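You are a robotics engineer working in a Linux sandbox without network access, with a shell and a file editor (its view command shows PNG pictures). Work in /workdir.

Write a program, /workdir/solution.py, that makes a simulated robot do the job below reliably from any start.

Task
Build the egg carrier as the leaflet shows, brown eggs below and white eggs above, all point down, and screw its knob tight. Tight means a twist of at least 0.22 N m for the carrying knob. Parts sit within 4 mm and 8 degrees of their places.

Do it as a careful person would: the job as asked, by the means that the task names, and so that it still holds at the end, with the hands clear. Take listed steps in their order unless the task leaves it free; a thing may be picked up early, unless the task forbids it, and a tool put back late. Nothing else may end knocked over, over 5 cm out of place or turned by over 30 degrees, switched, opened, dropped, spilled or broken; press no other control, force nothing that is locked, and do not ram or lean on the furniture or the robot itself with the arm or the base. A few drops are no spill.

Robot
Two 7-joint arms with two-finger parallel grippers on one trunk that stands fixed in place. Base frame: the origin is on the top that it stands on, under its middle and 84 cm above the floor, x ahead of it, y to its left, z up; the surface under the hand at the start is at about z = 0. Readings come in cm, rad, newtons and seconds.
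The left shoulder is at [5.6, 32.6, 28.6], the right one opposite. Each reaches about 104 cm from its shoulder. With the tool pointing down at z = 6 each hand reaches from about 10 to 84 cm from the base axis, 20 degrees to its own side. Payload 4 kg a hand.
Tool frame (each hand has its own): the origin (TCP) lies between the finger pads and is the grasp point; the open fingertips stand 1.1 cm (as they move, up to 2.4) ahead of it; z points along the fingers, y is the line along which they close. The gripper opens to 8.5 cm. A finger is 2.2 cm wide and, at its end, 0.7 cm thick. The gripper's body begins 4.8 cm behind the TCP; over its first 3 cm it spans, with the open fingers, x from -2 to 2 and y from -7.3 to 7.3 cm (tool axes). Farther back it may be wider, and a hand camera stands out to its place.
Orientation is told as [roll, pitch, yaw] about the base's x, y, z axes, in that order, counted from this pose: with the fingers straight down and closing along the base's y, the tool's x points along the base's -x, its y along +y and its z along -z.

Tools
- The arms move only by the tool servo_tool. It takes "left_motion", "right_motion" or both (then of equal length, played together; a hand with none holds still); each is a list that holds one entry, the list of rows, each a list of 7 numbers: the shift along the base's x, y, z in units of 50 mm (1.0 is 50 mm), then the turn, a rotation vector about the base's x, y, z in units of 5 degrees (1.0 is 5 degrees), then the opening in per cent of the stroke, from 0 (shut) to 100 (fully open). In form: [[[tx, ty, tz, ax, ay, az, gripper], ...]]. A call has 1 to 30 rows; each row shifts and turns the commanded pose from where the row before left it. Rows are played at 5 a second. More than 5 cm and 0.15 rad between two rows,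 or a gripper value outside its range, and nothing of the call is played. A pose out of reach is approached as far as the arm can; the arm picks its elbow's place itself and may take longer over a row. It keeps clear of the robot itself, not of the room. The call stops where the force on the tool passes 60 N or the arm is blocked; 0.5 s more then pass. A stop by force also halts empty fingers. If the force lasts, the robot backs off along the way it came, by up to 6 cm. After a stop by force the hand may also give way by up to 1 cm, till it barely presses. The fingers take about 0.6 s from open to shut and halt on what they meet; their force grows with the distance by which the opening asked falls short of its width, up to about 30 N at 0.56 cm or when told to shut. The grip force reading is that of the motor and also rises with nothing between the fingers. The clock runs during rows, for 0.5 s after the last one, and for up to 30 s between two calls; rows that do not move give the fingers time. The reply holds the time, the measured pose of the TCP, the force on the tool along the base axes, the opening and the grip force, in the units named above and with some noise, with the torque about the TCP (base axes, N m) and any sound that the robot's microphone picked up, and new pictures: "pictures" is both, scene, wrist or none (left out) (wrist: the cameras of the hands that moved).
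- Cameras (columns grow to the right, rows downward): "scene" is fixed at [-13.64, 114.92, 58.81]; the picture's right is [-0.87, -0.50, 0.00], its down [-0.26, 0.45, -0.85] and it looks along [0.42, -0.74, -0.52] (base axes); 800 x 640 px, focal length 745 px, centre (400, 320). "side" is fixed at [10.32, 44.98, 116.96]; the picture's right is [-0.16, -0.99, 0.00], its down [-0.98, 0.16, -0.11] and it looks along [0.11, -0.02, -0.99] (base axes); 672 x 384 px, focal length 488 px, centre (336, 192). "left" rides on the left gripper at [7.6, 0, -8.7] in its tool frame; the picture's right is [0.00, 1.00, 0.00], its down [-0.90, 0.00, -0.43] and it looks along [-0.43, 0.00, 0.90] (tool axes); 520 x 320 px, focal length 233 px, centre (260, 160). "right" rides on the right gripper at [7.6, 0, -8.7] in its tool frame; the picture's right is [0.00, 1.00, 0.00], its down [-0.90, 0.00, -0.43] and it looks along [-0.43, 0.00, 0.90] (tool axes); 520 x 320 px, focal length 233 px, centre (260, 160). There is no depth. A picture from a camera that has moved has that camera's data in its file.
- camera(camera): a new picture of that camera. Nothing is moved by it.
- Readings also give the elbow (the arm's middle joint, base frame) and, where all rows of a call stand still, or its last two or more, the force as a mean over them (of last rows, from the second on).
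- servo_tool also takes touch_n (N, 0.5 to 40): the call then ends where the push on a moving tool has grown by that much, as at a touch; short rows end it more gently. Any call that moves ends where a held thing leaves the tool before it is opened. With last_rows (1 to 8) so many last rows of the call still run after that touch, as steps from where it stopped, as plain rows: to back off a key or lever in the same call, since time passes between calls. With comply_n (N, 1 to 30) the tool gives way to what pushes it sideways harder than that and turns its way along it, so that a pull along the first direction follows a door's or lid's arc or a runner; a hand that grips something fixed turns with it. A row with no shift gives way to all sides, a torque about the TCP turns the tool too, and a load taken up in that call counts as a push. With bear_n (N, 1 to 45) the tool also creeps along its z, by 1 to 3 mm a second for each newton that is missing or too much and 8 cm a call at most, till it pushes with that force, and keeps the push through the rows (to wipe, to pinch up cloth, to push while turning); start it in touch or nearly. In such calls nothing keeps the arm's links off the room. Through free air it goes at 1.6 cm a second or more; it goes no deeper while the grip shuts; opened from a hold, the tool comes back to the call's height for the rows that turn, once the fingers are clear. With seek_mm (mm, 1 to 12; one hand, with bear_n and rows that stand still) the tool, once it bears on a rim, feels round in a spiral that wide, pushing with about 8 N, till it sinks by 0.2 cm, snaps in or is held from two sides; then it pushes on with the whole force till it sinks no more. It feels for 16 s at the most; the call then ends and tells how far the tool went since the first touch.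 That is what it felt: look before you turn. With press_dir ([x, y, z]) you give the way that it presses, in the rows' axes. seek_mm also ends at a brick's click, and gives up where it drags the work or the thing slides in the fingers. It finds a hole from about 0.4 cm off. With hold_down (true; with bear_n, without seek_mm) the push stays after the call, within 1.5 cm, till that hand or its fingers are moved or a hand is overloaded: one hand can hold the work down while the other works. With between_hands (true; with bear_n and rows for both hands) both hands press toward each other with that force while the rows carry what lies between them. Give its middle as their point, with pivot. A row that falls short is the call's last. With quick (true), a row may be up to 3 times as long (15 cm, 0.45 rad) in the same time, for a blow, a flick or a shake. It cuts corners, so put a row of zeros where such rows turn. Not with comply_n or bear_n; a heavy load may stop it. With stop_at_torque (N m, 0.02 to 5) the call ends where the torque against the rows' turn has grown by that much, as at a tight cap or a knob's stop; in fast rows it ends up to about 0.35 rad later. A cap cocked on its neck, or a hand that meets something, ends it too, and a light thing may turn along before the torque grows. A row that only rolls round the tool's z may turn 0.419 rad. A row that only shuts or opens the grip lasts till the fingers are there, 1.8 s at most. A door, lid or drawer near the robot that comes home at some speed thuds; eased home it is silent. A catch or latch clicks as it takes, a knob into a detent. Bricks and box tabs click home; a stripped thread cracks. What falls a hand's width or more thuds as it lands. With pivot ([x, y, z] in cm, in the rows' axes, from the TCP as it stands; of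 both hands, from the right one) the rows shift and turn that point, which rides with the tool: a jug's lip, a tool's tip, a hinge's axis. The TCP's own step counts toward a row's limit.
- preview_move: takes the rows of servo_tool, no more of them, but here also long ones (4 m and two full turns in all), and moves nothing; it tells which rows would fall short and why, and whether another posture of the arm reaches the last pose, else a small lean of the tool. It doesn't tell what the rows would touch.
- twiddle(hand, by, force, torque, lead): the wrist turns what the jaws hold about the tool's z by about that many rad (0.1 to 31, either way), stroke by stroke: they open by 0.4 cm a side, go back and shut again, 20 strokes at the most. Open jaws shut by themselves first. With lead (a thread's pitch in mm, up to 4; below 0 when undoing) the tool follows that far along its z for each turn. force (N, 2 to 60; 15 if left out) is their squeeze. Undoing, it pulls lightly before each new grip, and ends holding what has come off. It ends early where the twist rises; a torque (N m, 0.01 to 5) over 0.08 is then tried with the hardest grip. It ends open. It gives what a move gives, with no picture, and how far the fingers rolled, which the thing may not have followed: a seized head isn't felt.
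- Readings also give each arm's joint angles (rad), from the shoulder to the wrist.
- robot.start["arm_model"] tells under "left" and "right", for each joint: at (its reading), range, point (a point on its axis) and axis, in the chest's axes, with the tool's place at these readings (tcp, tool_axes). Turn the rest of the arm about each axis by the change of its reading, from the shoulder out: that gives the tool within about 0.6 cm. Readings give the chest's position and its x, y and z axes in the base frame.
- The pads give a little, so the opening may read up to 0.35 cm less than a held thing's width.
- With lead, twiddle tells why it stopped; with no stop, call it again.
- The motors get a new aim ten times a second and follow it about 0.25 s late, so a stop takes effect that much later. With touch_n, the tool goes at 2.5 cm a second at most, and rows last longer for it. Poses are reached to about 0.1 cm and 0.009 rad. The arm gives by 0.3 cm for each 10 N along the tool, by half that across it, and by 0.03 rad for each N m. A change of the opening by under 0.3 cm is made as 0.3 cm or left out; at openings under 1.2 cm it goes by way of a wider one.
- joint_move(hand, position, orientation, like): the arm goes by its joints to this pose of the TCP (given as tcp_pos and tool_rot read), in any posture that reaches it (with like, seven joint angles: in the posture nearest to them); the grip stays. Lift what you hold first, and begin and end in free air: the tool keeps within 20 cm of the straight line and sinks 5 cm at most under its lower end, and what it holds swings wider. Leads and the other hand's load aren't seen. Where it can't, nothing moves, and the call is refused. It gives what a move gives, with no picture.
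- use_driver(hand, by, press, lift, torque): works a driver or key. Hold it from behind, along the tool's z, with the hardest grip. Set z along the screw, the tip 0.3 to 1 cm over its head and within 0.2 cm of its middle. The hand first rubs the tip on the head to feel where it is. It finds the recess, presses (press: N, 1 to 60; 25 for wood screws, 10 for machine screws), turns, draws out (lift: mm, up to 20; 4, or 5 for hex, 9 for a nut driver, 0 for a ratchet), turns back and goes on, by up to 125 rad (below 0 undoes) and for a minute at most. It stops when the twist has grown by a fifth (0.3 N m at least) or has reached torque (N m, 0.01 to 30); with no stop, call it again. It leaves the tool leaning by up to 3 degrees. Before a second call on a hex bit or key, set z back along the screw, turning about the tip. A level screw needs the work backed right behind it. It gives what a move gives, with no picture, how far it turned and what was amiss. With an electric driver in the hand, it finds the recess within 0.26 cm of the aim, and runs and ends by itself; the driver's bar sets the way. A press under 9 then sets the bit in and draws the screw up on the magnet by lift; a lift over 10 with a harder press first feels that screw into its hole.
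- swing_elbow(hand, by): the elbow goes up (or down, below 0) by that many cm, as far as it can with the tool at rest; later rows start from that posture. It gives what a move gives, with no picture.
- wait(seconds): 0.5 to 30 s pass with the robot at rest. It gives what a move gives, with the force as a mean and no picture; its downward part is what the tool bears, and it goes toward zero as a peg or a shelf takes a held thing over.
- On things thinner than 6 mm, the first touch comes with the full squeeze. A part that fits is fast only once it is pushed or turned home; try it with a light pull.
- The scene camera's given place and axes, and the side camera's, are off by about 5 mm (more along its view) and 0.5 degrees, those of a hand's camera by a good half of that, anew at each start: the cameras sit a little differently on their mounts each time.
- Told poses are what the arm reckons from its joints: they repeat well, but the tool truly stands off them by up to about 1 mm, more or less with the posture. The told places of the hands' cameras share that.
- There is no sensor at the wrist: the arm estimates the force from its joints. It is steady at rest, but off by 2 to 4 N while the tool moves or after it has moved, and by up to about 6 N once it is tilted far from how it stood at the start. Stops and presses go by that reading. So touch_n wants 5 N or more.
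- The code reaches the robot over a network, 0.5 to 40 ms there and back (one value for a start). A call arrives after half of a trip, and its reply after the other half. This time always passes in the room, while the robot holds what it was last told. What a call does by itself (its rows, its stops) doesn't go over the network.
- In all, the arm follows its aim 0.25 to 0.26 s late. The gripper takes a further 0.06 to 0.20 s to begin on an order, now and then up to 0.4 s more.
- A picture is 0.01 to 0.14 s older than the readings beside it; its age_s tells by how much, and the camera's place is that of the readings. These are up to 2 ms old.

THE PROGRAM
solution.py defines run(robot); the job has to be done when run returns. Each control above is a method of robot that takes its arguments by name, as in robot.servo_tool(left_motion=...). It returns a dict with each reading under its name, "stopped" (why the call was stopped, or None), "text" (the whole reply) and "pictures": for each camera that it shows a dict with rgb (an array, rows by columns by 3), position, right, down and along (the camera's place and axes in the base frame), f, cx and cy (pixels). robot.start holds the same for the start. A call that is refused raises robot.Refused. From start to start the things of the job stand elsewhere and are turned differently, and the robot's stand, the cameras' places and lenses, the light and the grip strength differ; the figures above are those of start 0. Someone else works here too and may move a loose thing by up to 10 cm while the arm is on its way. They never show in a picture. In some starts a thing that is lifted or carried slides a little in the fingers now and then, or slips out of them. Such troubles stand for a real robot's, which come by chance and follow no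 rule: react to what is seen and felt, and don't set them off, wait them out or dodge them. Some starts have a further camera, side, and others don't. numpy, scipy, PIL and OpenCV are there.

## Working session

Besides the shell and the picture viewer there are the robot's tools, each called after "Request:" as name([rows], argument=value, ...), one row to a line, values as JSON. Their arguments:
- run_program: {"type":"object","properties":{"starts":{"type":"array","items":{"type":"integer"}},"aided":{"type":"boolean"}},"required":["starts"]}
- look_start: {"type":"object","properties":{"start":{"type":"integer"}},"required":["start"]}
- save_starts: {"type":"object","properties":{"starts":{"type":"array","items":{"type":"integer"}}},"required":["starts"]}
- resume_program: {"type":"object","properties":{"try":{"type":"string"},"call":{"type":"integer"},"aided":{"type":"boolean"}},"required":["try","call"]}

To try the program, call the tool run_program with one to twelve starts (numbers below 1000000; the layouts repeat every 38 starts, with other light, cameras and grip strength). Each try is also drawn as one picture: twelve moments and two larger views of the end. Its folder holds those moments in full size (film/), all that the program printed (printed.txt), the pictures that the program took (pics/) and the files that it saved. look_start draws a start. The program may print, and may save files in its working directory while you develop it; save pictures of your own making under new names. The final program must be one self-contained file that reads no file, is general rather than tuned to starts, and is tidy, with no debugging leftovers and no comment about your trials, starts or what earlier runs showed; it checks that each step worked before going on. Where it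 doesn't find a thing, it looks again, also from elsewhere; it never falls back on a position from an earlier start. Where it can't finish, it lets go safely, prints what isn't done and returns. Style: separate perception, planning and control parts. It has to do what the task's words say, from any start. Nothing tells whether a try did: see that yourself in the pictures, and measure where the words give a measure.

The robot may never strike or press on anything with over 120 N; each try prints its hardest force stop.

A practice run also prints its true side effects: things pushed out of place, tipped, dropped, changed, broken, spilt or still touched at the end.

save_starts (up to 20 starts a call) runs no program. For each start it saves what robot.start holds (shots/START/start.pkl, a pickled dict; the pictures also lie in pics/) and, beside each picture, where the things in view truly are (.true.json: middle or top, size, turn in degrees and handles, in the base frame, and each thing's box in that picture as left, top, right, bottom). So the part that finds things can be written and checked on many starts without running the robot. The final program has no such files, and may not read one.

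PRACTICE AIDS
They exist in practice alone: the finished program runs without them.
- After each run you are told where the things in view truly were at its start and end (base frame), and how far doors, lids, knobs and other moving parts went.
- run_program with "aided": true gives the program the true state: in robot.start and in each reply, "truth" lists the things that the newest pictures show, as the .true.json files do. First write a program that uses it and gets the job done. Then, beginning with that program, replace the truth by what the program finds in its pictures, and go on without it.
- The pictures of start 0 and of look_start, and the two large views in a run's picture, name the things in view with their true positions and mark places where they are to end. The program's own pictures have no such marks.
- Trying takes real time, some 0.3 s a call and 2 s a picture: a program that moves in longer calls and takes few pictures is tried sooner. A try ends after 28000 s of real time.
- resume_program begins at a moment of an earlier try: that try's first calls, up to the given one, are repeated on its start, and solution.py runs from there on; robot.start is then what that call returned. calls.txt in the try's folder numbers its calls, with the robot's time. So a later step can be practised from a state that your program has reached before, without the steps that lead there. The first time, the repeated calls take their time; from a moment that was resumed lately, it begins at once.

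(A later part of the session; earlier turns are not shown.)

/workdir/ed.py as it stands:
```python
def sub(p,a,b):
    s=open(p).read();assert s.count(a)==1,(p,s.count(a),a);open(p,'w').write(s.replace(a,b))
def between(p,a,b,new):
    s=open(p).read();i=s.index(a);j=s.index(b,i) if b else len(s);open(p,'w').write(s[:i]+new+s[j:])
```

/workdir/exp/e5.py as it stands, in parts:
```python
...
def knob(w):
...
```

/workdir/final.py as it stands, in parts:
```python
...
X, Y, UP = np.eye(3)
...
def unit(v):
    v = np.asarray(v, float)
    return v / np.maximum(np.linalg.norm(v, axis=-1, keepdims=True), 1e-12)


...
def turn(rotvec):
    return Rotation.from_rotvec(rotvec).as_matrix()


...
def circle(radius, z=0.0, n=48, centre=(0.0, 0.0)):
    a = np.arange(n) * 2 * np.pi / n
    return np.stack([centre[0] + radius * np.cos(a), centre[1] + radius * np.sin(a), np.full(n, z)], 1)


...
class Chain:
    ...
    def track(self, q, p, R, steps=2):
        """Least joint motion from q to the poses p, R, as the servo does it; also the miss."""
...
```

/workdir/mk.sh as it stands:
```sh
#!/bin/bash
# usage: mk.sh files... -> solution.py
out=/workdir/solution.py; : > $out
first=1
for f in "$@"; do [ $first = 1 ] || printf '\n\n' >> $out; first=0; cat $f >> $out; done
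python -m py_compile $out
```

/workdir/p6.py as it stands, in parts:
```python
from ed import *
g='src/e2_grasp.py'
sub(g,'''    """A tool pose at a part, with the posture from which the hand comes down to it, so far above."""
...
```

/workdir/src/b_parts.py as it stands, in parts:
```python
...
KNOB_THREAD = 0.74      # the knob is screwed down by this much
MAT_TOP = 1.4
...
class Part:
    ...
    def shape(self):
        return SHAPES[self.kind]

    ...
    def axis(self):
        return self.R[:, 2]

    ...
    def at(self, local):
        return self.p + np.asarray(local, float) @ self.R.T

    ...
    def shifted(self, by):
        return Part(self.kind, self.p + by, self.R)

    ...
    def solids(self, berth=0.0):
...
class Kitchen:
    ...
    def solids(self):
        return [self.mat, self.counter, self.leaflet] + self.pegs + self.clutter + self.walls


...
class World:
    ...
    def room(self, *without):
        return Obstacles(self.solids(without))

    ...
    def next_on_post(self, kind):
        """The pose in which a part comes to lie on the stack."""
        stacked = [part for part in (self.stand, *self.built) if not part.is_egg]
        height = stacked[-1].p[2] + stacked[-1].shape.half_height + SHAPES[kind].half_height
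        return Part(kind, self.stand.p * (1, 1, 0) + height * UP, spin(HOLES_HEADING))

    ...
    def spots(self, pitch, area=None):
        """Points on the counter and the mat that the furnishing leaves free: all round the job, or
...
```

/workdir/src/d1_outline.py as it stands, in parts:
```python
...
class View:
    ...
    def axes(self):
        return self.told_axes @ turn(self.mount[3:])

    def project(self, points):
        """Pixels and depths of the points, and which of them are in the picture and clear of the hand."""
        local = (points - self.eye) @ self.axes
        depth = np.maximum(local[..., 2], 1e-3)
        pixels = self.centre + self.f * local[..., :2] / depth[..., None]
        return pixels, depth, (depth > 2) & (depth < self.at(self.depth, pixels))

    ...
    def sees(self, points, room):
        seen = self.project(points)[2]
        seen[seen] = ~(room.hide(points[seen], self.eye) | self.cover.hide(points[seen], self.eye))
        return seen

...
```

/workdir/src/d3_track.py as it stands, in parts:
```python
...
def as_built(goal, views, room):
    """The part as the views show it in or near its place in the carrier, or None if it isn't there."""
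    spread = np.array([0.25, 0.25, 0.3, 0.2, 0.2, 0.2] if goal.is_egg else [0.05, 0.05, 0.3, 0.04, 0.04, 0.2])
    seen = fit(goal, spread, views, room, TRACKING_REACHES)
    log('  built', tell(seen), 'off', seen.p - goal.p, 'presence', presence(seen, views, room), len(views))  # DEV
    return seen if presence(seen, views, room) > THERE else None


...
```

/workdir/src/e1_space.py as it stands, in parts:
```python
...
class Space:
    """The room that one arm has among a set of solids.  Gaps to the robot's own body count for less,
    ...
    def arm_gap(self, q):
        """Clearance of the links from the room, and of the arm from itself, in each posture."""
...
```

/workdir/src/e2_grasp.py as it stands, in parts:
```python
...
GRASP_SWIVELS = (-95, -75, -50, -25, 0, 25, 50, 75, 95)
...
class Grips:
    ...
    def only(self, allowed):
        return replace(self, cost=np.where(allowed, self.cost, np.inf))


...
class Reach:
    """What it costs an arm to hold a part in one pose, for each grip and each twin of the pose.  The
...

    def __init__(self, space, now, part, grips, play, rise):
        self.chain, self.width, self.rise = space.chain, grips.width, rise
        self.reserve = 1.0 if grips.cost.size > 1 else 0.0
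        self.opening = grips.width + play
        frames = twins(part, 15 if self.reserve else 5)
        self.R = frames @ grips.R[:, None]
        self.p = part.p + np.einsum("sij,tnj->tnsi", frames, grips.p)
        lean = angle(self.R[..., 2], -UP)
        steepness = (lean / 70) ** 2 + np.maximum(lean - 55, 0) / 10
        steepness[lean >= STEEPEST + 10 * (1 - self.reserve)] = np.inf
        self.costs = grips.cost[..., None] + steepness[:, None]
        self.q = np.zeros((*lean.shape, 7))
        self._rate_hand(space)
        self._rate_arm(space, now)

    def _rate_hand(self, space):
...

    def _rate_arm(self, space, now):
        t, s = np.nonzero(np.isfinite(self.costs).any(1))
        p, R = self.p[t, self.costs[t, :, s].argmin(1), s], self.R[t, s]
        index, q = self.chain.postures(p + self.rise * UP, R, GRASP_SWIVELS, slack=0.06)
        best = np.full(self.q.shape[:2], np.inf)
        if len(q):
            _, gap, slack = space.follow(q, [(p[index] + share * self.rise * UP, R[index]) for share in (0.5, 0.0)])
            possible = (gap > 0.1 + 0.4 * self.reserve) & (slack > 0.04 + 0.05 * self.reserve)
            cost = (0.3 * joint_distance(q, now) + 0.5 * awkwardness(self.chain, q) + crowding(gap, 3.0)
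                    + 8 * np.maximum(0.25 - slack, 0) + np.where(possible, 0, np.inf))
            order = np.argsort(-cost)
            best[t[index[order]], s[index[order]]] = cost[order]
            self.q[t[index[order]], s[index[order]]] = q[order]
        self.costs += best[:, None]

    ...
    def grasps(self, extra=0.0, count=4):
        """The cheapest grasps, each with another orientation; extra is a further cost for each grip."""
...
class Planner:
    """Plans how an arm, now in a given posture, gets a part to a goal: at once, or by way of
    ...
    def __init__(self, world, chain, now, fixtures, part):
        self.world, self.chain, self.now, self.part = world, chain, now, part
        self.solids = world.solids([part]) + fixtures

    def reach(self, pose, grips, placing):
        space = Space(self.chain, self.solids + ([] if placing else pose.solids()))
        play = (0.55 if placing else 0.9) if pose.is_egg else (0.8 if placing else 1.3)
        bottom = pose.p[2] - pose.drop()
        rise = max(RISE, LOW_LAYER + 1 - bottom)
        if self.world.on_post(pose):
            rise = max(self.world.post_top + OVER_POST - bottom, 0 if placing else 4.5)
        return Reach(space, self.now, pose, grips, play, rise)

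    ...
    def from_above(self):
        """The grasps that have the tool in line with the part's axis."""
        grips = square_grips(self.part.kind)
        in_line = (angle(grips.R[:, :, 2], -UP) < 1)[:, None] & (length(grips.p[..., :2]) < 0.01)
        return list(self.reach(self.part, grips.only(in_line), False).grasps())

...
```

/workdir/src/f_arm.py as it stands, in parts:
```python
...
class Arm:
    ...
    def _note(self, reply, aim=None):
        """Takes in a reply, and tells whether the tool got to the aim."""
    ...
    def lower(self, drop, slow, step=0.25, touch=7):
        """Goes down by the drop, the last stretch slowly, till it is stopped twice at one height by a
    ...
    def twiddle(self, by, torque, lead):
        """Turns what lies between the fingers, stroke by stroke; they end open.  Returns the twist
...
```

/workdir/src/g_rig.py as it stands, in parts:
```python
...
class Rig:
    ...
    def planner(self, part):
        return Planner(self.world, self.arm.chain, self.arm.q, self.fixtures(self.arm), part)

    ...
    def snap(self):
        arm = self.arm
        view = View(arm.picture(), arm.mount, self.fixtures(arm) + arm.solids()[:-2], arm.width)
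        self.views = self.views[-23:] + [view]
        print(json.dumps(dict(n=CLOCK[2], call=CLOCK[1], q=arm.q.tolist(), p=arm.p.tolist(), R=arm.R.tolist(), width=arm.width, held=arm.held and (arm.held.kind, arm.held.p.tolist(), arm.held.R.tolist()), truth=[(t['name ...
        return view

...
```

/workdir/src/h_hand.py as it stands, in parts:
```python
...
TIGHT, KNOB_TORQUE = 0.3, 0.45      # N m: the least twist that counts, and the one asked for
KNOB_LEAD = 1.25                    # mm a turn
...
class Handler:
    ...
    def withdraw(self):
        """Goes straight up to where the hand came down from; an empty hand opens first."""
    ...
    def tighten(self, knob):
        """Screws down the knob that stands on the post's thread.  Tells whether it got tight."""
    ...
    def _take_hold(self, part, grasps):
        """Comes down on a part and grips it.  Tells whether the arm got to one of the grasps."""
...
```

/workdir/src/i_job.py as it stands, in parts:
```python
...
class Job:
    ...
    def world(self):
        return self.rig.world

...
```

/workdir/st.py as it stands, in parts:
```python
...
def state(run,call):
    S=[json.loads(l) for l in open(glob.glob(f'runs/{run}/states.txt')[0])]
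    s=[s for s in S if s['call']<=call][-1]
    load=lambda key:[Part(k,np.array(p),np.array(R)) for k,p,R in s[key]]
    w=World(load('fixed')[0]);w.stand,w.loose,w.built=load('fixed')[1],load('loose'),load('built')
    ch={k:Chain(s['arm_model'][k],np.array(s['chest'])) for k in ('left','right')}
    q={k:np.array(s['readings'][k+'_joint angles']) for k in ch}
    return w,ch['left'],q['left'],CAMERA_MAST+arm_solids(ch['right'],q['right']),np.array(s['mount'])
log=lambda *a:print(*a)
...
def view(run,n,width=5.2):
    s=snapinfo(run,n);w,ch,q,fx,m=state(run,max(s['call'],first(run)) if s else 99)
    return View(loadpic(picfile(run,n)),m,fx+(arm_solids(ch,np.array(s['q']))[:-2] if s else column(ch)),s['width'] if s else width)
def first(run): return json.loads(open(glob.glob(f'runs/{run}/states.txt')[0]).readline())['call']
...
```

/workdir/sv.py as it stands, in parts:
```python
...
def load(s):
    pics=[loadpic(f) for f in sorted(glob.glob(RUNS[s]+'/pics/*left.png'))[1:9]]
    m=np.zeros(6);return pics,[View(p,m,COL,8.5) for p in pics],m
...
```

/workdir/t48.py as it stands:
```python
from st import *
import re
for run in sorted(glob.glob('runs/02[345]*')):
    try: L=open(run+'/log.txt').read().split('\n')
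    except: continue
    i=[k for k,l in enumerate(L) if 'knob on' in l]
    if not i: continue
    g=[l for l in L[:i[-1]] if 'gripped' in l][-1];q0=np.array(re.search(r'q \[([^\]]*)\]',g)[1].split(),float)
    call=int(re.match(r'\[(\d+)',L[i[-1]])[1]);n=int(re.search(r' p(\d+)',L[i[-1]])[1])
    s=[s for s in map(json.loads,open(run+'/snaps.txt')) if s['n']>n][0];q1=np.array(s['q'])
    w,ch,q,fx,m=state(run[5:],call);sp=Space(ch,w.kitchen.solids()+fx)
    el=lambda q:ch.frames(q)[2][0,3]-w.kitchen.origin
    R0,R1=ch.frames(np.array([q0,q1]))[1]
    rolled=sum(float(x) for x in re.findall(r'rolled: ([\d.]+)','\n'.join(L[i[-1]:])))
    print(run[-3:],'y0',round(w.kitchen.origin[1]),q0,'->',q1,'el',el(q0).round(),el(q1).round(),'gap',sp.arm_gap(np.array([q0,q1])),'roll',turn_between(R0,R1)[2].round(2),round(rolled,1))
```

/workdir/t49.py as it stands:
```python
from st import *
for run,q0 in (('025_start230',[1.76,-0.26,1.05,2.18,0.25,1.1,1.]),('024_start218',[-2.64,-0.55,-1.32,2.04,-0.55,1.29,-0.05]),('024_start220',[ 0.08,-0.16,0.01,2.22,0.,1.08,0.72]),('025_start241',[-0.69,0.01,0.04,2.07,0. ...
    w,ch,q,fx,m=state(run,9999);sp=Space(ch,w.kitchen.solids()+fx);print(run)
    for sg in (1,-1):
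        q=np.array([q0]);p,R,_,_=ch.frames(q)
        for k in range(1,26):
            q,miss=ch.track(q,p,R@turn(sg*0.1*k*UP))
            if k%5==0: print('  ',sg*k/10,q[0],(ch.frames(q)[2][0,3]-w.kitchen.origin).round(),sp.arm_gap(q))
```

```bash
cd /workdir && python t48.py 2>&1 | tail -40; python t49.py | head -60; grep -n -A22 "knob on" runs/025_start230/log.txt | cut -c1-260 | head -50
```

```text
155 y0 71 [-0.45  0.45  0.9   1.65 -0.36  1.21  2.48] -> [-1.03  0.31  0.06  1.54 -0.01  1.26  1.81] el [ -5. -30.  66.] [-15. -27.  69.] gap [3. 3.] roll 0.32 38.1
160 y0 52 [-2.65 -0.6  -1.27  2.06 -0.6   1.32 -2.59] -> [-2.58 -0.57 -1.16  1.96 -0.55  1.45  0.25] el [ -0. -31.  63.] [ -2. -32.  64.] gap [3. 3.] roll -2.88 38.3
171 y0 31 [-1.5  -0.49 -1.03  2.19 -0.41  1.25  1.71] -> [ 0.08 -0.21 -0.02  2.1   0.02  1.25  0.56] el [-23. -19.  65.] [-30.   3.  70.] gap [3. 3.] roll 0.38 38.0
173 y0 71 [-1.07  0.35  0.01  1.64  0.01  1.14  1.85] -> [-1.53  0.38 -0.67  1.53  0.26  1.29  1.3 ] el [-14. -25.  68.] [-21. -23.  68.] gap [3. 3.] roll 0.3 38.3
175 y0 52 [-0.69  0.01  0.04  2.07  0.    1.05  2.56] -> [-0.34 -0.04  0.35  1.96  0.03  1.23 -1.07] el [-21. -18.  71.] [-23. -19.  71.] gap [3. 3.] roll -2.7 38.1
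178 y0 62 [-1.79  0.4  -1.14  1.83  0.38  1.18 -1.04] -> [-1.62  0.26 -0.85  1.71  0.2   1.3   2.06] el [-25. -14.  68.] [-22. -19.  69.] gap [3. 3.] roll -2.91 38.3
179 y0 51 [-2.63 -0.54 -1.31  2.05 -0.55  1.29 -0.3 ] -> [-2.76 -0.76 -1.09  1.92 -0.65  1.64  0.32] el [ -2. -30.  64.] [  6. -30.  59.] gap [3.   1.15] roll -0.38 37.9
187 y0 31 [ 1.13 -0.3   0.8   2.24  0.25  1.13  1.62] -> [ 1.04 -0.35  0.65  2.13  0.25  1.28  1.25] el [-25.  13.  69.] [-28.  14.  68.] gap [3. 3.] roll 0.34 38.3
188 y0 41 [-0.34 -0.11  0.02  2.18  0.03  1.08  0.86] -> [-0.14 -0.17  0.17  2.07  0.06  1.25  0.42] el [-25.  -9.  70.] [-28.  -9.  70.] gap [3. 3.] roll 0.38 38.1
189 y0 52 [-2.56 -0.23 -1.58  2.04 -0.24  1.1   2.14] -> [-2.21 -0.18 -1.28  1.95 -0.16  1.22  1.85] el [-13. -25.  69.] [-17. -26.  70.] gap [3. 3.] roll 0.18 38.3
195 y0 51 [-2.56 -0.28 -1.52  2.04 -0.3   1.13 -0.92] -> [-2.63 -0.62 -1.16  1.93 -0.56  1.49  0.52] el [-11. -26.  69.] [  0. -31.  62.] gap [3. 3.] roll -1.02 38.4
196 y0 51 [-2.66 -0.6  -1.28  2.04 -0.59  1.33 -2.6 ] -> [-2.69 -0.69 -1.15  1.91 -0.59  1.56  0.18] el [  0. -30.  63.] [  3. -31.  61.] gap [3. 3.] roll -2.72 38.0
201 y0 31 [ 0.07 -0.16  0.01  2.22  0.    1.08  0.46] -> [ 0.15 -0.22  0.06  2.11  0.02  1.25  0.87] el [-27.   3.  70.] [-29.   3.  70.] gap [3. 3.] roll -0.45 37.9
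205 y0 52 [-2.64 -0.56 -1.31  2.04 -0.56  1.3  -0.56] -> [-2.65 -0.65 -1.15  1.94 -0.58  1.51  0.46] el [ -2. -31.  64.] [  1. -32.  62.] gap [3. 3.] roll -0.93 38.6
206 y0 51 [-2.56 -0.28 -1.51  2.04 -0.31  1.13 -1.17] -> [-2.34 -0.23 -1.32  1.94 -0.23  1.26  1.38] el [-11. -26.  69.] [-15. -26.  69.] gap [3. 3.] roll -2.64 38.1
208 y0 52 [-2.58 -0.23 -1.58  2.04 -0.26  1.11  1.9 ] -> [-2.53  0.1  -1.86  1.95  0.1   1.2   1.83] el [-13. -25.  69.] [-25. -18.  71.] gap [3. 3.] roll -0.42 37.9
212 y0 32 [-1.61 -0.58 -1.    2.19 -0.49  1.32 -0.75] -> [ 0.22 -0.2   0.14  2.1   0.02  1.26  1.92] el [-21. -22.  63.] [-29.   4.  70.] gap [3. 3.] roll 2.71 37.9
214 y0 52 [-2.58 -0.22 -1.59  2.04 -0.25  1.12  2.4 ] -> [-2.67 -0.63 -1.17  1.93 -0.58  1.52  0.66] el [-14. -25.  70.] [  1. -31.  62.] gap [3. 3.] roll 2.26 38.4
218 y0 52 [-2.64 -0.55 -1.32  2.04 -0.55  1.29 -0.05] -> [-2.78 -0.8  -1.05  1.93 -0.67  1.67 -0.26] el [ -2. -30.  64.] [  7. -30.  57.] gap [ 3.   -0.21] roll 0.5 38.1
220 y0 31 [ 0.08 -0.16  0.01  2.22  0.    1.08  0.72] -> [ 0.09 -0.23 -0.02  2.11  0.03  1.24  0.49] el [-27.   3.  70.] [-30.   3.  70.] gap [3. 3.] roll 0.18 38.3
223 y0 52 [-2.6  -0.22 -1.61  2.04 -0.25  1.11  2.41] -> [-2.62 -0.64 -1.13  1.95 -0.58  1.5   0.52] el [-13. -25.  70.] [  1. -32.  62.] gap [3. 3.] roll 2.41 38.4
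221 y0 71 [-1.08  0.36 -0.    1.61 -0.    1.16 -1.28] -> [-1.46  0.37 -0.57  1.52  0.23  1.29  1.2 ] el [-15. -25.  68.] [-20. -23.  68.] gap [3. 3.] roll -2.7 38.0
224 y0 31 [ 1.18 -0.31  0.85  2.24  0.26  1.13 -1.25] -> [ 1.19 -0.36  0.78  2.11  0.26  1.32  1.6 ] el [-25.  13.  69.] [-26.  15.  68.] gap [3. 3.] roll -2.89 38.3
228 y0 52 [ 0.91 -0.27  1.41  2.1   0.3   1.1   0.09] -> [ 1.26 -0.84  1.03  2.    0.71  1.64  2.18] el [-27. -10.  69.] [-30.  11.  57.] gap [3. 3.] roll -2.81 38.1
229 y0 31 [ 1.16 -0.3   0.84  2.24  0.25  1.13  1.9 ] -> [ 1.03 -0.35  0.7   2.13  0.21  1.28  1.27] el [-25.  13.  69.] [-28.  14.  68.] gap [3. 3.] roll 0.66 38.0
230 y0 22 [ 1.76 -0.26  1.05  2.18  0.25  1.1   1.  ] -> [ 1.75 -0.33  0.93  2.07  0.29  1.28  1.45] el [-19.  21.  69.] [-19.  24.  69.] gap [3. 3.] roll -0.55 36.7
235 y0 51 [-2.57 -0.22 -1.59  2.04 -0.24  1.11  2.4 ] -> [-2.7  -0.73 -1.09  1.94 -0.63  1.58  0.36] el [-13. -25.  70.] [  4. -31.  60.] gap [3.   2.78] roll 2.67 37.9
237 y0 52 [-2.6  -0.23 -1.6   2.04 -0.26  1.12  2.16] -> [-2.24 -0.18 -1.31  1.94 -0.16  1.23  1.89] el [-13. -25.  69.] [-17. -26.  70.] gap [3. 3.] roll 0.14 38.3
238 y0 31 [ 1.19 -0.32  0.85  2.24  0.27  1.13  0.82] -> [ 1.02 -0.33  0.68  2.12  0.21  1.28  1.38] el [-25.  14.  69.] [-27.  13.  68.] gap [3. 3.] roll -0.49 37.9
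241 y0 51 [-0.69  0.01  0.04  2.07  0.    1.05  0.73] -> [-0.38 -0.04  0.32  1.97  0.02  1.22  1.16] el [-21. -18.  71.] [-23. -18.  71.] gap [3. 3.] roll -0.46 37.9
248 y0 52 [-2.58 -0.29 -1.52  2.04 -0.32  1.13 -1.16] -> [-2.34 -0.21 -1.36  1.94 -0.2   1.25  1.58] el [-11. -27.  69.] [-15. -26.  70.] gap [3. 3.] roll -2.89 38.3
025_start230
   0.5 [ 1.92 -0.35  1.12  2.18  0.34  1.13  1.36] [-16.  24.  68.] [3.]
   1.0 [ 2.08 -0.47  1.14  2.18  0.45  1.2   1.68] [-12.  27.  66.] [3.]
   1.5 [ 2.21 -0.61  1.12  2.18  0.56  1.29  2.  ] [-7. 30. 63.] [3.]
   2.0 [ 2.34 -0.74  1.07  2.18  0.65  1.41  2.32] [-2. 31. 60.] [3.]
   2.5 [ 2.45 -0.88  1.01  2.18  0.71  1.54  2.65] [ 4. 31. 56.] [1.78]
   -0.5 [ 1.61 -0.21  0.96  2.18  0.19  1.08  0.59] [-21.  20.  70.] [3.]
   -1.0 [ 1.49 -0.18  0.87  2.18  0.15  1.08  0.14] [-22.  18.  70.] [3.]
   -1.5 [ 1.39 -0.16  0.8   2.18  0.12  1.07 -0.32] [-22.  18.  70.] [3.]
   -2.0 [ 1.31 -0.14  0.73  2.17  0.1   1.07 -0.8 ] [-23.  17.  70.] [3.]
   -2.5 [ 1.24 -0.13  0.67  2.17  0.09  1.07 -1.28] [-23.  17.  70.] [3.]
024_start218
   0.5 [-2.59 -0.41 -1.42  2.04 -0.43  1.19  0.27] [ -7. -29.  67.] [3.]
   1.0 [-2.57 -0.27 -1.54  2.04 -0.29  1.12  0.58] [-12. -26.  69.] [3.]
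   1.5 [-2.62 -0.16 -1.7   2.04 -0.17  1.08  0.93] [-15. -23.  70.] [3.]
   2.0 [-2.71 -0.11 -1.83  2.04 -0.11  1.07  1.36] [-17. -22.  70.] [3.]
   2.5 [-2.78 -0.09 -1.92  2.04 -0.09  1.07  1.82] [-17. -21.  70.] [3.]
   -0.5 [-2.7  -0.69 -1.23  2.04 -0.65  1.4  -0.39] [  3. -31.  61.] [3.]
   -1.0 [-2.77 -0.82 -1.14  2.04 -0.73  1.53 -0.74] [  8. -31.  57.] [-0.65]
   -1.5 [-2.85 -0.94 -1.05  2.04 -0.78  1.66 -1.11] [ 12. -29.  53.] [-4.58]
   -2.0 [-2.93 -1.06 -0.96  2.04 -0.82  1.79 -1.49] [ 15. -27.  49.] [-7.82]
   -2.5 [-3.02 -1.17 -0.86  2.05 -0.84  1.92 -1.87] [ 17. -24.  45.] [-7.6]
024_start220
   0.5 [ 0.15 -0.16  0.07  2.22  0.01  1.08  1.2 ] [-27.   3.  70.] [3.]
   1.0 [ 0.22 -0.16  0.12  2.22  0.02  1.08  1.69] [-27.   4.  70.] [3.]
   1.5 [ 0.29 -0.17  0.18  2.22  0.03  1.08  2.17] [-27.   4.  70.] [3.]
   2.0 [ 0.36 -0.17  0.24  2.23  0.05  1.08  2.65] [-27.   5.  70.] [3.]
   2.5 [ 0.43 -0.18  0.31  2.23  0.06  1.08  3.13] [-27.   5.  70.] [3.]
   -0.5 [ 0.01 -0.16 -0.05  2.22 -0.01  1.08  0.24] [-27.   2.  70.] [3.]
   -1.0 [-0.05 -0.16 -0.1   2.22 -0.02  1.08 -0.25] [-27.   2.  70.] [3.]
   -1.5 [-0.12 -0.16 -0.16  2.22 -0.03  1.08 -0.73] [-27.   2.  70.] [3.]
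   -2.0 [-0.19 -0.16 -0.22  2.21 -0.04  1.08 -1.21] [-27.   1.  70.] [3.]
   -2.5 [-0.26 -0.16 -0.28  2.21 -0.05  1.08 -1.7 ] [-28.   1.  70.] [3.]
025_start241
   0.5 [-0.69  0.01  0.04  2.07  0.    1.05  1.23] [-21. -18.  71.] [3.]
   1.0 [-0.7   0.01  0.03  2.07  0.    1.05  1.73] [-21. -17.  71.] [3.]
   1.5 [-0.7   0.01  0.03  2.07  0.    1.05  2.23] [-21. -17.  71.] [3.]
   2.0 [-0.71  0.01  0.02  2.07  0.    1.05  2.73] [-21. -17.  71.] [3.]
   2.5 [-0.71  0.01  0.02  2.07  0.    1.05  3.23] [-21. -17.  71.] [3.]
   -0.5 [-0.69  0.01  0.04  2.07 -0.    1.05  0.23] [-21. -18.  71.] [3.]
   -1.0 [-0.68  0.01  0.05  2.07 -0.    1.05 -0.27] [-21. -18.  71.] [3.]
   -1.5 [-0.68  0.01  0.05  2.07 -0.    1.05 -0.77] [-21. -18.  71.] [3.]
   -2.0 [-0.67  0.01  0.06  2.07 -0.    1.05 -1.27] [-21. -18.  71.] [3.]
   -2.5 [-0.67  0.01  0.06  2.07 -0.    1.05 -1.77] [-21. -18.  71.] [3.]
315:[727 p122 t1216 c130]   knob on [-0.04 -0.01  2.28]
316-[728 p122 t1224 c130]   !!PRESS hardest press of base, trunk or arm so far: 69 N
317-[728 p122 t1224 c130]   !!TEXT the left upper arm leant on something, up to 69 N
318-[728 p122 t1224 c130]     arm [27.21 21.91 24.6 ] None F [-4.0, -6.2, -0.6] T [-0.06  0.18 -0.02] w 3.6 | the arm was blocked (upper arm on something outside); the commanded pose is now the measured one fingers rolled: 2.496 strokes: 2
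319-[729 p122 t1286 c130]   !!TEXT the left upper arm leant on something, up to 58 N
320-[729 p122 t1286 c130]     arm [27.15 21.32 24.43] None F [-0.7, -0.4, -0.6] T [ 0.15 -0.15  0.05] w 5.3 | None fingers rolled: 12.497 strokes: 5
321-[730 p122 t1350 c130]     arm [27.19 21.37 24.48] None F [-1.3, 0.1, 0.0] T [ 0.16 -0.26  0.05] w 5.3 | None fingers rolled: 12.497 strokes: 5
322-[731 p122 t1368 c130]   !!TEXT the left upper arm leant on something, up to 68 N
323-[731 p122 t1368 c130]     arm [27.45 21.99 24.66] None F [-3.7, -5.8, -1.1] T [-0.01  0.03 -0.06] w 3.57 | the arm was blocked (upper arm on something outside); the commanded pose is now the measured one fingers rolled: 2.723 strokes: 2
324-[732 p122 t1420 c130]   !!TEXT the left upper arm leant on something, up to 44 N
325-[732 p122 t1420 c130]     arm [27.31 21.35 24.6 ] None F [-1.8, -1.2, -0.7] T [ 0.31 -0.31 -0.03] w 5.27 | the twist at the wrist rose to the torque asked for fingers rolled: 6.51 strokes: 5
326-[734 p123 t1421 c130]   built knob [27.17 21.44 21.71] lean 4.2 off [ 0.06 -0.03  0.3 ] presence 0.62 1
327-[745 p125 t1440 c131]   built short spacer [27.11 21.48  3.62] lean 0.0 (err [-0.29  0.08  0.02] true 0) off [0. 0. 0.] presence 0.5 3
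328-[745 p125 t1440 c131]   built plate [27.11 21.48  5.72] lean 0.0 yaw 31.3 (err [-0.29  0.08  0.02] true 0 yaw 34.0) off [-0. -0.  0.] presence 0.26 3
329-[745 p125 t1440 c131]   built brown egg [22.46 24.01  6.17] lean 0.3 (err [-0.14  0.31  0.17] true 0) off [-0.   -0.01  0.01] presence 0.22 3
330-[745 p125 t1440 c131]   built brown egg [31.76 18.93  6.17] lean 0.0 (err [-0.44 -0.17  0.17] true 2) off [0. 0. 0.] presence 0.5 3
331-[745 p125 t1440 c131]   built brown egg [26.99 26.78  6.17] lean 0.0 (err [-0.01  0.08  0.17] true 2) off [0. 0. 0.] presence 0.5 3
332-[745 p125 t1440 c131]   built brown egg [27.23 16.18  6.17] lean 0.0 (err [-0.57  0.08  0.17] true 1) off [0. 0. 0.] presence 0.5 3
333-[745 p125 t1440 c131]   built brown egg [22.58 18.73  6.17] lean 0.0 (err [-0.52  0.33  0.17] true 3) off [0. 0. 0.] presence 0.5 3
334-[745 p125 t1440 c131]   built brown egg [31.94 24.55  6.07] lean 1.7 (err [0.14 0.15 0.07] true 5) off [ 0.3   0.32 -0.09] presence 0.5 3
335-[745 p125 t1440 c132]   built long spacer [27.11 21.48  8.92] lean 0.0 off [0. 0. 0.] presence 0.5 3
336-[745 p125 t1440 c132]   built plate [27.22 21.52 11.89] lean 4.4 yaw 31.9 (err [-0.18  0.12 -0.21] true 0 yaw 34.0) off [ 0.12  0.04 -0.23] presence 0.54 3
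337-[745 p125 t1440 c132]   built white egg [22.79 23.81 12.26] lean 8.4 (err [ 0.19  0.01 -0.14] true 0) off [ 0.31 -0.25 -0.31] presence 0.87 3
```

```bash
cd /workdir && cp -r src src_bak7 && python - <<'E'
from ed import *
p='src/e2_grasp.py'
sub(p,"    def __init__(self, space, now, part, grips, play, rise):","    def __init__(self, space, now, part, grips, play, rise, swivels):")
sub(p,"        self._rate_arm(space, now)\n","        self._rate_arm(space, now, swivels)\n")
sub(p,"    def _rate_arm(self, space, now):","    def _rate_arm(self, space, now, swivels):")
sub(p,"R, GRASP_SWIVELS, slack=0.06)","R, swivels, slack=0.06)")
sub(p,"    def reach(self, pose, grips, placing):","    def reach(self, pose, grips, placing, swivels=GRASP_SWIVELS):")
sub(p,"return Reach(space, self.now, pose, grips, play, rise)","return Reach(space, self.now, pose, grips, play, rise, swivels)")
sub(p,'''        """The grasps that have the tool in line with the part's axis."""''','''        """The grasps that have the tool in line with the part's axis, and the elbow straight up: in
        any other posture the elbow swings out while the tool rolls."""''')
sub(p,"grips.only(in_line), False).grasps())","grips.only(in_line), False, swivels=(0,)).grasps())")
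E
./mk.sh src/*.py; cat > t51.py <<'E'
from st import *
for run in sorted(glob.glob('runs/02[345]*')):
    run=run[5:]
    try: w,ch,q,fx,m=state(run,9999)
    except Exception as e: continue
    if len(w.built)<17: continue
    w.built=[p for p in w.built if p.kind!='knob'];w.loose=[]
    k=w.next_on_post('knob').shifted(KNOB_THREAD*UP);w.built.append(k)
    gs=Planner(w,ch,q,fx,k).from_above();sp=Space(ch,w.kitchen.solids()+fx)
    out=[]
    for g in gs[:2]:
        worst=3
        for sg in (1,-1):
            qq,_=ch.track(g.q[None],g.p,g.R,steps=4)
            for j in range(1,51):
                qq,miss=ch.track(qq,g.p,g.R@turn(sg*0.1*j*UP))
                if abs(qq[0,6])>3: break
                worst=min(worst,sp.arm_gap(qq)[0])
        out.append((g.q.round(2),round(worst,1)))
    print(run,round(w.kitchen.origin[1]),len(gs),*out)
E
python t51.py; ls runs | tail -70 | tr '\n' ' '
```

```text
023_start155 71 4 (array([-1.07,  0.33,  0.  ,  1.51, -0.  ,  1.3 ,  2.38]), 3) (array([-1.07,  0.33,  0.  ,  1.51, -0.  ,  1.3 ,  2.12]), 3)
023_start160 52 4 (array([-0.73, -0.03,  0.  ,  1.96,  0.  ,  1.22, -1.1 ]), 3) (array([-0.73, -0.03,  0.  ,  1.96,  0.  ,  1.22, -0.84]), 3)
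023_start171 31 4 (array([ 0.07, -0.21,  0.  ,  2.1 ,  0.  ,  1.25, -0.85]), 3) (array([ 0.07, -0.21,  0.  ,  2.1 ,  0.  ,  1.25, -1.11]), 3)
023_start173 71 4 (array([-1.07,  0.33,  0.  ,  1.52, -0.  ,  1.29,  2.12]), 3) (array([-1.07,  0.33,  0.  ,  1.52, -0.  ,  1.29,  2.38]), 3)
023_start175 52 4 (array([-0.72, -0.03,  0.  ,  1.96,  0.  ,  1.22,  2.04]), 3) (array([-0.72, -0.03,  0.  ,  1.96,  0.  ,  1.22,  1.77]), 3)
023_start178 62 4 (array([-0.94,  0.14,  0.  ,  1.77, -0.  ,  1.23, -0.89]), 3) (array([-0.94,  0.14,  0.  ,  1.77, -0.  ,  1.23, -1.15]), 3)
023_start179 51 4 (array([-0.72, -0.04,  0.  ,  1.96,  0.  ,  1.22,  1.51]), 3) (array([-0.72, -0.04,  0.  ,  1.96,  0.  ,  1.22,  1.77]), 3)
023_start187 31 4 (array([ 0.07, -0.21,  0.  ,  2.1 ,  0.  ,  1.25,  0.98]), 3) (array([ 0.07, -0.21,  0.  ,  2.1 ,  0.  ,  1.25,  0.72]), 3)
023_start188 41 4 (array([-0.39, -0.17,  0.  ,  2.07,  0.  ,  1.24,  0.91]), 3) (array([-0.39, -0.17,  0.  ,  2.07,  0.  ,  1.24,  1.17]), 3)
023_start189 52 4 (array([-0.73, -0.04,  0.  ,  1.96,  0.  ,  1.22,  1.52]), 3) (array([-0.73, -0.04,  0.  ,  1.96,  0.  ,  1.22,  1.78]), 3)
024_start195 51 4 (array([-0.72, -0.04,  0.  ,  1.96,  0.  ,  1.22, -1.11]), 3) (array([-0.72, -0.04,  0.  ,  1.96,  0.  ,  1.22, -0.85]), 3)
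024_start196 51 4 (array([-0.72, -0.04,  0.  ,  1.96,  0.  ,  1.22, -1.63]), 3) (array([-0.72, -0.04,  0.  ,  1.96,  0.  ,  1.22, -1.37]), 3)
024_start201 31 4 (array([ 0.07, -0.21,  0.  ,  2.1 ,  0.  ,  1.25,  0.46]), 3) (array([ 0.07, -0.21,  0.  ,  2.1 ,  0.  ,  1.25,  0.72]), 3)
024_start203 52 4 (array([-0.72, -0.03,  0.  ,  1.96,  0.  ,  1.22, -1.63]), 3) (array([-0.72, -0.03,  0.  ,  1.96,  0.  ,  1.22, -1.37]), 3)
024_start205 52 4 (array([-0.73, -0.03,  0.  ,  1.96,  0.  ,  1.22,  2.04]), 3) (array([-0.73, -0.03,  0.  ,  1.96,  0.  ,  1.22,  1.78]), 3)
024_start206 51 4 (array([-0.72, -0.04,  0.  ,  1.96,  0.  ,  1.22,  2.56]), 3) (array([-0.72, -0.04,  0.  ,  1.96,  0.  ,  1.22,  2.3 ]), 3)
024_start208 52 4 (array([-0.73, -0.04,  0.  ,  1.96,  0.  ,  1.22, -1.1 ]), 3) (array([-0.73, -0.04,  0.  ,  1.96,  0.  ,  1.22, -0.84]), 3)
024_start212 32 4 (array([ 0.07, -0.21,  0.  ,  2.1 ,  0.  ,  1.25, -1.11]), 3) (array([ 0.07, -0.21,  0.  ,  2.1 ,  0.  ,  1.25, -0.85]), 3)
024_start214 52 4 (array([-0.72, -0.03,  0.  ,  1.95,  0.  ,  1.22, -1.11]), 3) (array([-0.72, -0.03,  0.  ,  1.95,  0.  ,  1.22, -0.85]), 3)
024_start218 52 4 (array([-0.73, -0.04,  0.  ,  1.96,  0.  ,  1.22,  2.04]), 3) (array([-0.73, -0.04,  0.  ,  1.96,  0.  ,  1.22,  1.78]), 3)
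024_start220 31 4 (array([ 0.07, -0.21,  0.  ,  2.1 ,  0.  ,  1.25, -0.86]), 3) (array([ 0.07, -0.21,  0.  ,  2.1 ,  0.  ,  1.25, -1.12]), 3)
024_start223 52 4 (array([-0.73, -0.04,  0.  ,  1.96,  0.  ,  1.22, -1.1 ]), 3) (array([-0.73, -0.04,  0.  ,  1.96,  0.  ,  1.22, -0.84]), 3)
025_start221 71 4 (array([-1.07,  0.33,  0.  ,  1.52, -0.  ,  1.29, -1.02]), 3) (array([-1.07,  0.33,  0.  ,  1.52, -0.  ,  1.29, -1.28]), 3)
025_start224 31 4 (array([ 0.07, -0.21,  0.  ,  2.1 ,  0.  ,  1.25, -2.16]), 3) (array([ 0.07, -0.21,  0.  ,  2.1 ,  0.  ,  1.25, -2.43]), 3)
025_start228 52 4 (array([-0.73, -0.04,  0.  ,  1.96,  0.  ,  1.22, -0.32]), 3) (array([-0.73, -0.04,  0.  ,  1.96,  0.  ,  1.22, -0.58]), 3)
025_start229 31 4 (array([ 0.07, -0.21,  0.  ,  2.1 ,  0.  ,  1.25,  0.98]), 3) (array([ 0.07, -0.21,  0.  ,  2.1 ,  0.  ,  1.25,  0.72]), 3)
025_start230 22 4 (array([ 0.5 , -0.13,  0.  ,  2.04,  0.  ,  1.23,  0.81]), 3) (array([ 0.5 , -0.13,  0.  ,  2.04,  0.  ,  1.23,  0.55]), 3)
025_start235 51 4 (array([-0.72, -0.04,  0.  ,  1.96,  0.  ,  1.22, -1.11]), 3) (array([-0.72, -0.04,  0.  ,  1.96,  0.  ,  1.22, -0.85]), 3)
025_start237 52 4 (array([-0.72, -0.04,  0.  ,  1.96,  0.  ,  1.22, -1.11]), 3) (array([-0.72, -0.04,  0.  ,  1.96,  0.  ,  1.22, -0.85]), 3)
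025_start238 31 4 (array([ 0.07, -0.21,  0.  ,  2.1 ,  0.  ,  1.25,  0.72]), 3) (array([ 0.07, -0.21,  0.  ,  2.1 ,  0.  ,  1.25,  0.98]), 3)
025_start241 51 4 (array([-0.72, -0.04,  0.  ,  1.96,  0.  ,  1.22,  0.46]), 3) (array([-0.72, -0.04,  0.  ,  1.96,  0.  ,  1.22,  0.2 ]), 3)
025_start248 52 4 (array([-0.72, -0.03,  0.  ,  1.96,  0.  ,  1.22, -1.11]), 3) (array([-0.72, -0.03,  0.  ,  1.96,  0.  ,  1.22, -0.85]), 3)
014_start45 014_start47 014_start50 014_start58 014_start63 014_start65 014_start67 015_start0 016_start0 016_start10 016_start12 016_start2 016_start20 016_start26 016_start29 016_start3 017_start0 017_start29 018_start26 019_start26 020_start3 021_start114 021_start115 021_start116 021_start121 021_start123 021_start124 021_start126 021_start128 021_start131 021_start134 021_start143 021_start146 022_start118 023_start155 023_start160 023_start171 023_start173 023_start175 023_start177 023_start178 023_start179 023_start183 023_start187 023_start188 023_start189 024_start195 024_start196 024_start201 024_start203 024_start205 024_start206 024_start208 024_start212 024_start214 024_start218 024_start220 024_start223 025_start215 025_start221 025_start224 025_start228 025_start229 025_start230 025_start235 025_start237 025_start238 025_start241 025_start245 025_start248 
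```

```bash
cd /workdir && python - <<'E'
from ed import *
between('src/h_hand.py','    def tighten(self, knob):','    def turn_back','''    def tighten(self, knob):
        """Screws down the knob that stands on the post's thread, with a new hold wherever the hand is
        stopped short.  Tells whether it got tight."""
        rig, arm = self.rig, self.arm
        for _ in range(3):
            if not self._take_hold(knob, rig.planner(knob).from_above()):
                break
            arm.lower(0.25, 0.25, step=0.15, touch=6)
            log('  knob on', arm.p - knob.p, arm.q)  # DEV
            twist = arm.twiddle(KNOB_TORQUE, KNOB_LEAD)
            self.withdraw()
            if twist >= TIGHT:
                return True
            knob.p[2] = (as_built(knob, [rig.snap()], rig.room()) or knob).p[2]
            rig.world.built.append(knob)
        return False

''')
between('src/f_arm.py','    def twiddle(self, by, torque, lead):','        self.asked, reason = self.width','''    def twiddle(self, torque, lead):
        """Screws down what lies between the fingers, stroke by stroke, till something stops that, by
        twelve turns at the most.  Returns the twist that stopped it, or 0."""
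        self.held = None
        for _ in range(6):
            self._note(self.robot.twiddle(hand=self.side, by=12.5, force=20, torque=torque, lead=lead))
            if self.stopped:
                break
''')
E
grep -h "fingers rolled" runs/02[345]*/log.txt | sed 's/.*| //' | sed 's/fingers rolled.*//' | sort | uniq -c
cat > t52.py <<'E'
from st import *
import pickle
rows=[]
for run in sorted(glob.glob('runs/02[345]*')):
    run=run[5:]
    try: w,ch,q,fx,m=state(run,first(run))
    except Exception as e: continue
    snaps=[s for s in map(json.loads,open(f'runs/{run}/snaps.txt')) if s['call']<=first(run)]
    for s in snaps:
        v=view(run,s['n']);V=v.hsv[...,2]
        mat=w.spots(2.0);mat=mat[mat[:,2]==MAT_TOP];mat=mat[v.sees(mat,w.room())]
        mv=np.median(v.at(V,v.project(mat)[0])) if len(mat)>10 else np.nan
        for k,p in enumerate(w.loose):
            if p.kind in('plate','lid'): continue
            pts=p.p+np.vstack([np.zeros(3),circle(0.5*p.shape.radius,0,6)@v.axes.T])
            ok=v.sees(pts+2*unit(v.eye-p.p),w.room(p))
            if ok.sum()>=5:
                hsv=np.median(v.at(v.hsv,v.project(pts[ok])[0]),0)
                rows.append((run,k,p.kind,p.p,*hsv,mv,np.median(V[:-60]),np.percentile(V[:-60],90)))
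pickle.dump(rows,open('t52.pkl','wb'))
E
time python t52.py; cat > t53.py <<'E'
import pickle,numpy as np
rows=pickle.load(open('t52.pkl','rb'))
np.set_printoptions(precision=2,suppress=True,linewidth=200)
for kind in ('white egg','long spacer','short spacer','knob','brown egg'):
    R=[r for r in rows if r[2]==kind];A=np.array([r[4:] for r in R],float)
    print(kind,len(R))
    pc=(0,1,5,50,95,99,100)
    for name,x in (('S',A[:,1]),('V',A[:,2]),('V/mat',A[:,2]/A[:,3]),('V/med',A[:,2]/A[:,4]),('V/p90',A[:,2]/A[:,5])): print('   ',name,np.nanpercentile(x,pc))
    per={}
    for r in R: per.setdefault((r[0],r[1]),[]).append(r[6])
    x=sorted((np.median(v),k) for k,v in per.items());print('   per part',[(round(float(a),2),k) for a,k in x[:4]+x[-3:]])
E
python t53.py
```

```text
     92 None 
      2 the arm was blocked (upper arm on something outside); the commanded pose is now the measured one 
     31 the twist at the wrist rose to the torque asked for 
white egg 1041
    S [0.01 0.02 0.03 0.07 0.12 0.15 0.24]
    V [0.1  0.37 0.49 0.69 0.91 0.98 1.  ]
    V/mat [0.22 0.79 0.96 1.34 1.65 1.8  2.06]
    V/med [0.21 0.77 0.99 1.38 1.66 1.82 2.04]
    V/p90 [0.11 0.42 0.56 0.83 1.1  1.16 1.26]
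   per part [(0.22, ('025_start228', 14)), (0.43, ('024_start212', 11)), (0.45, ('023_start171', 14)), (0.46, ('024_start212', 14)), (0.87, ('024_start218', 12)), (0.89, ('024_start218', 9)), (0.97, ('023_start187', 10))]
long spacer 447
    S [0.   0.01 0.01 0.03 0.08 0.12 0.26]
    V [0.24 0.26 0.33 0.55 0.78 0.87 0.96]
    V/mat [0.43 0.54 0.64 1.03 1.41 1.69 1.88]
    V/med [0.4  0.54 0.64 1.04 1.47 1.65 1.94]
    V/p90 [0.24 0.29 0.37 0.66 0.92 1.09 1.41]
   per part [(0.35, ('023_start160', 17)), (0.37, ('025_start237', 16)), (0.42, ('025_start237', 17)), (0.42, ('023_start171', 16)), (0.74, ('024_start218', 15)), (0.77, ('025_start215', 18)), (0.79, ('025_start238', 16))]
short spacer 234
    S [0.   0.01 0.01 0.03 0.06 0.07 0.13]
    V [0.26 0.28 0.34 0.55 0.82 0.89 1.  ]
    V/mat [0.52 0.56 0.66 1.05 1.61 1.85 2.07]
    V/med [0.53 0.56 0.67 1.05 1.6  1.76 1.84]
    V/p90 [0.28 0.31 0.37 0.66 0.98 1.09 1.23]
   per part [(0.38, ('024_start201', 17)), (0.39, ('023_start189', 16)), (0.43, ('024_start214', 18)), (0.43, ('023_start173', 18)), (0.76, ('023_start187', 18)), (0.81, ('025_start228', 17)), (0.86, ('025_start238', 18))]
knob 179
    S [0.01 0.02 0.03 0.05 0.09 0.13 0.15]
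    V [0.06 0.08 0.1  0.16 0.29 0.33 0.34]
    V/mat [0.13 0.17 0.2  0.3  0.53 0.61 0.63]
    V/med [0.11 0.18 0.2  0.32 0.52 0.62 0.62]
    V/p90 [0.06 0.09 0.11 0.2  0.32 0.42 0.43]
   per part [(0.11, ('023_start179', 18)), (0.12, ('024_start203', 18)), (0.12, ('024_start208', 18)), (0.12, ('023_start171', 17)), (0.22, ('023_start187', 15)), (0.22, ('025_start238', 15)), (0.27, ('023_start183', 15))]
brown egg 1079
    S [0.38 0.44 0.46 0.49 0.54 0.57 0.68]
    V [0.27 0.34 0.41 0.6  0.8  0.88 0.97]
    V/mat [0.52 0.66 0.78 1.16 1.46 1.58 1.89]
    V/med [0.56 0.7  0.85 1.2  1.47 1.58 1.68]
    V/p90 [0.29 0.4  0.48 0.71 0.98 1.09 1.14]
   per part [(0.37, ('025_start215', 3)), (0.37, ('024_start212', 5)), (0.38, ('023_start177', 3)), (0.39, ('025_start245', 11)), (0.78, ('024_start218', 4)), (0.8, ('024_start218', 7)), (0.81, ('024_start218', 6))]
real	0m33.865s
user	0m28.751s
sys	0m1.049s
```

```bash
cd /workdir && cat >> t53.py <<'E'
print()
for kind in ('white egg','long spacer','short spacer','knob'):
    per={}
    for r in rows:
        if r[2]==kind: per.setdefault((r[0],r[1]),[]).append(r[6]/r[8])
    x=sorted((np.median(v),len(v),k) for k,v in per.items());print(kind,[(round(float(a),2),n,k) for a,n,k in x[:5]+x[-3:]])
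print(sorted((round(float(r[6]/r[8]),2),r[0],r[1],r[3].round()) for r in rows if r[2]=='white egg' and r[6]/r[8]<0.85 and (r[0],r[1])!=('025_start228',14))[:0])
for r in sorted((r for r in rows if r[2]=='white egg'),key=lambda r:r[6]/r[8])[:22]: print(r[0],r[1],r[3],round(float(r[6]),2),round(float(r[8]),2))
E
sed -i '/^print(sorted/d' t53.py; python t53.py | tail -27
```

```text
white egg [(0.44, 7, ('025_start228', 14)), (0.84, 3, ('023_start171', 14)), (0.98, 3, ('025_start229', 12)), (0.99, 5, ('025_start245', 8)), (1.08, 6, ('025_start245', 4)), (1.61, 4, ('023_start160', 10)), (1.64, 3, ('024_start205', 12)), (1.64, 3, ('023_start155', 10))]
long spacer [(0.68, 7, ('023_start160', 17)), (0.72, 6, ('023_start171', 16)), (0.79, 8, ('024_start214', 17)), (0.83, 6, ('025_start237', 16)), (0.84, 5, ('025_start238', 17)), (1.51, 11, ('023_start177', 18)), (1.51, 7, ('025_start215', 18)), (1.52, 4, ('025_start238', 16))]
short spacer [(0.78, 8, ('024_start214', 18)), (0.79, 5, ('024_start201', 17)), (0.79, 7, ('024_start218', 18)), (0.85, 7, ('023_start189', 16)), (0.88, 8, ('024_start196', 17)), (1.59, 5, ('025_start228', 17)), (1.6, 7, ('025_start238', 18)), (1.72, 7, ('025_start237', 18))]
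knob [(0.22, 5, ('023_start171', 17)), (0.23, 4, ('023_start179', 18)), (0.24, 7, ('024_start208', 18)), (0.26, 4, ('024_start220', 18)), (0.27, 3, ('023_start188', 18)), (0.44, 8, ('025_start221', 15)), (0.44, 7, ('025_start237', 15)), (0.52, 4, ('023_start183', 15))]
025_start228 14 [24.3  13.37  2.91] 0.1 0.47
025_start228 14 [24.3  13.37  2.91] 0.12 0.47
025_start228 14 [24.3  13.37  2.91] 0.15 0.49
025_start228 14 [24.3  13.37  2.91] 0.23 0.53
025_start228 14 [24.3  13.37  2.91] 0.22 0.48
025_start228 14 [24.3  13.37  2.91] 0.28 0.56
025_start228 14 [24.3  13.37  2.91] 0.31 0.54
024_start203 10 [24.05 35.63  4.25] 0.31 0.41
025_start245 8 [42.08 44.87  4.71] 0.36 0.47
023_start160 14 [36.46 40.25  4.24] 0.46 0.6
025_start224 12 [42.13 44.71  4.7 ] 0.43 0.56
024_start196 14 [38.47 41.55  4.26] 0.4 0.52
025_start241 11 [24.01 35.57  4.21] 0.44 0.56
024_start212 11 [42.04 44.87  4.61] 0.33 0.42
025_start248 9 [55.2  67.45  2.27] 0.41 0.51
024_start195 14 [39.97 38.6   4.26] 0.54 0.66
023_start171 14 [42.   44.74  4.64] 0.45 0.54
023_start171 14 [42.   44.74  4.64] 0.39 0.47
024_start196 14 [38.47 41.55  4.26] 0.49 0.58
023_start155 10 [53.84 95.85  2.21] 0.45 0.52
024_start208 6 [35.93 76.88  4.68] 0.53 0.62
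025_start229 12 [42.02 44.64  4.68] 0.36 0.41
```

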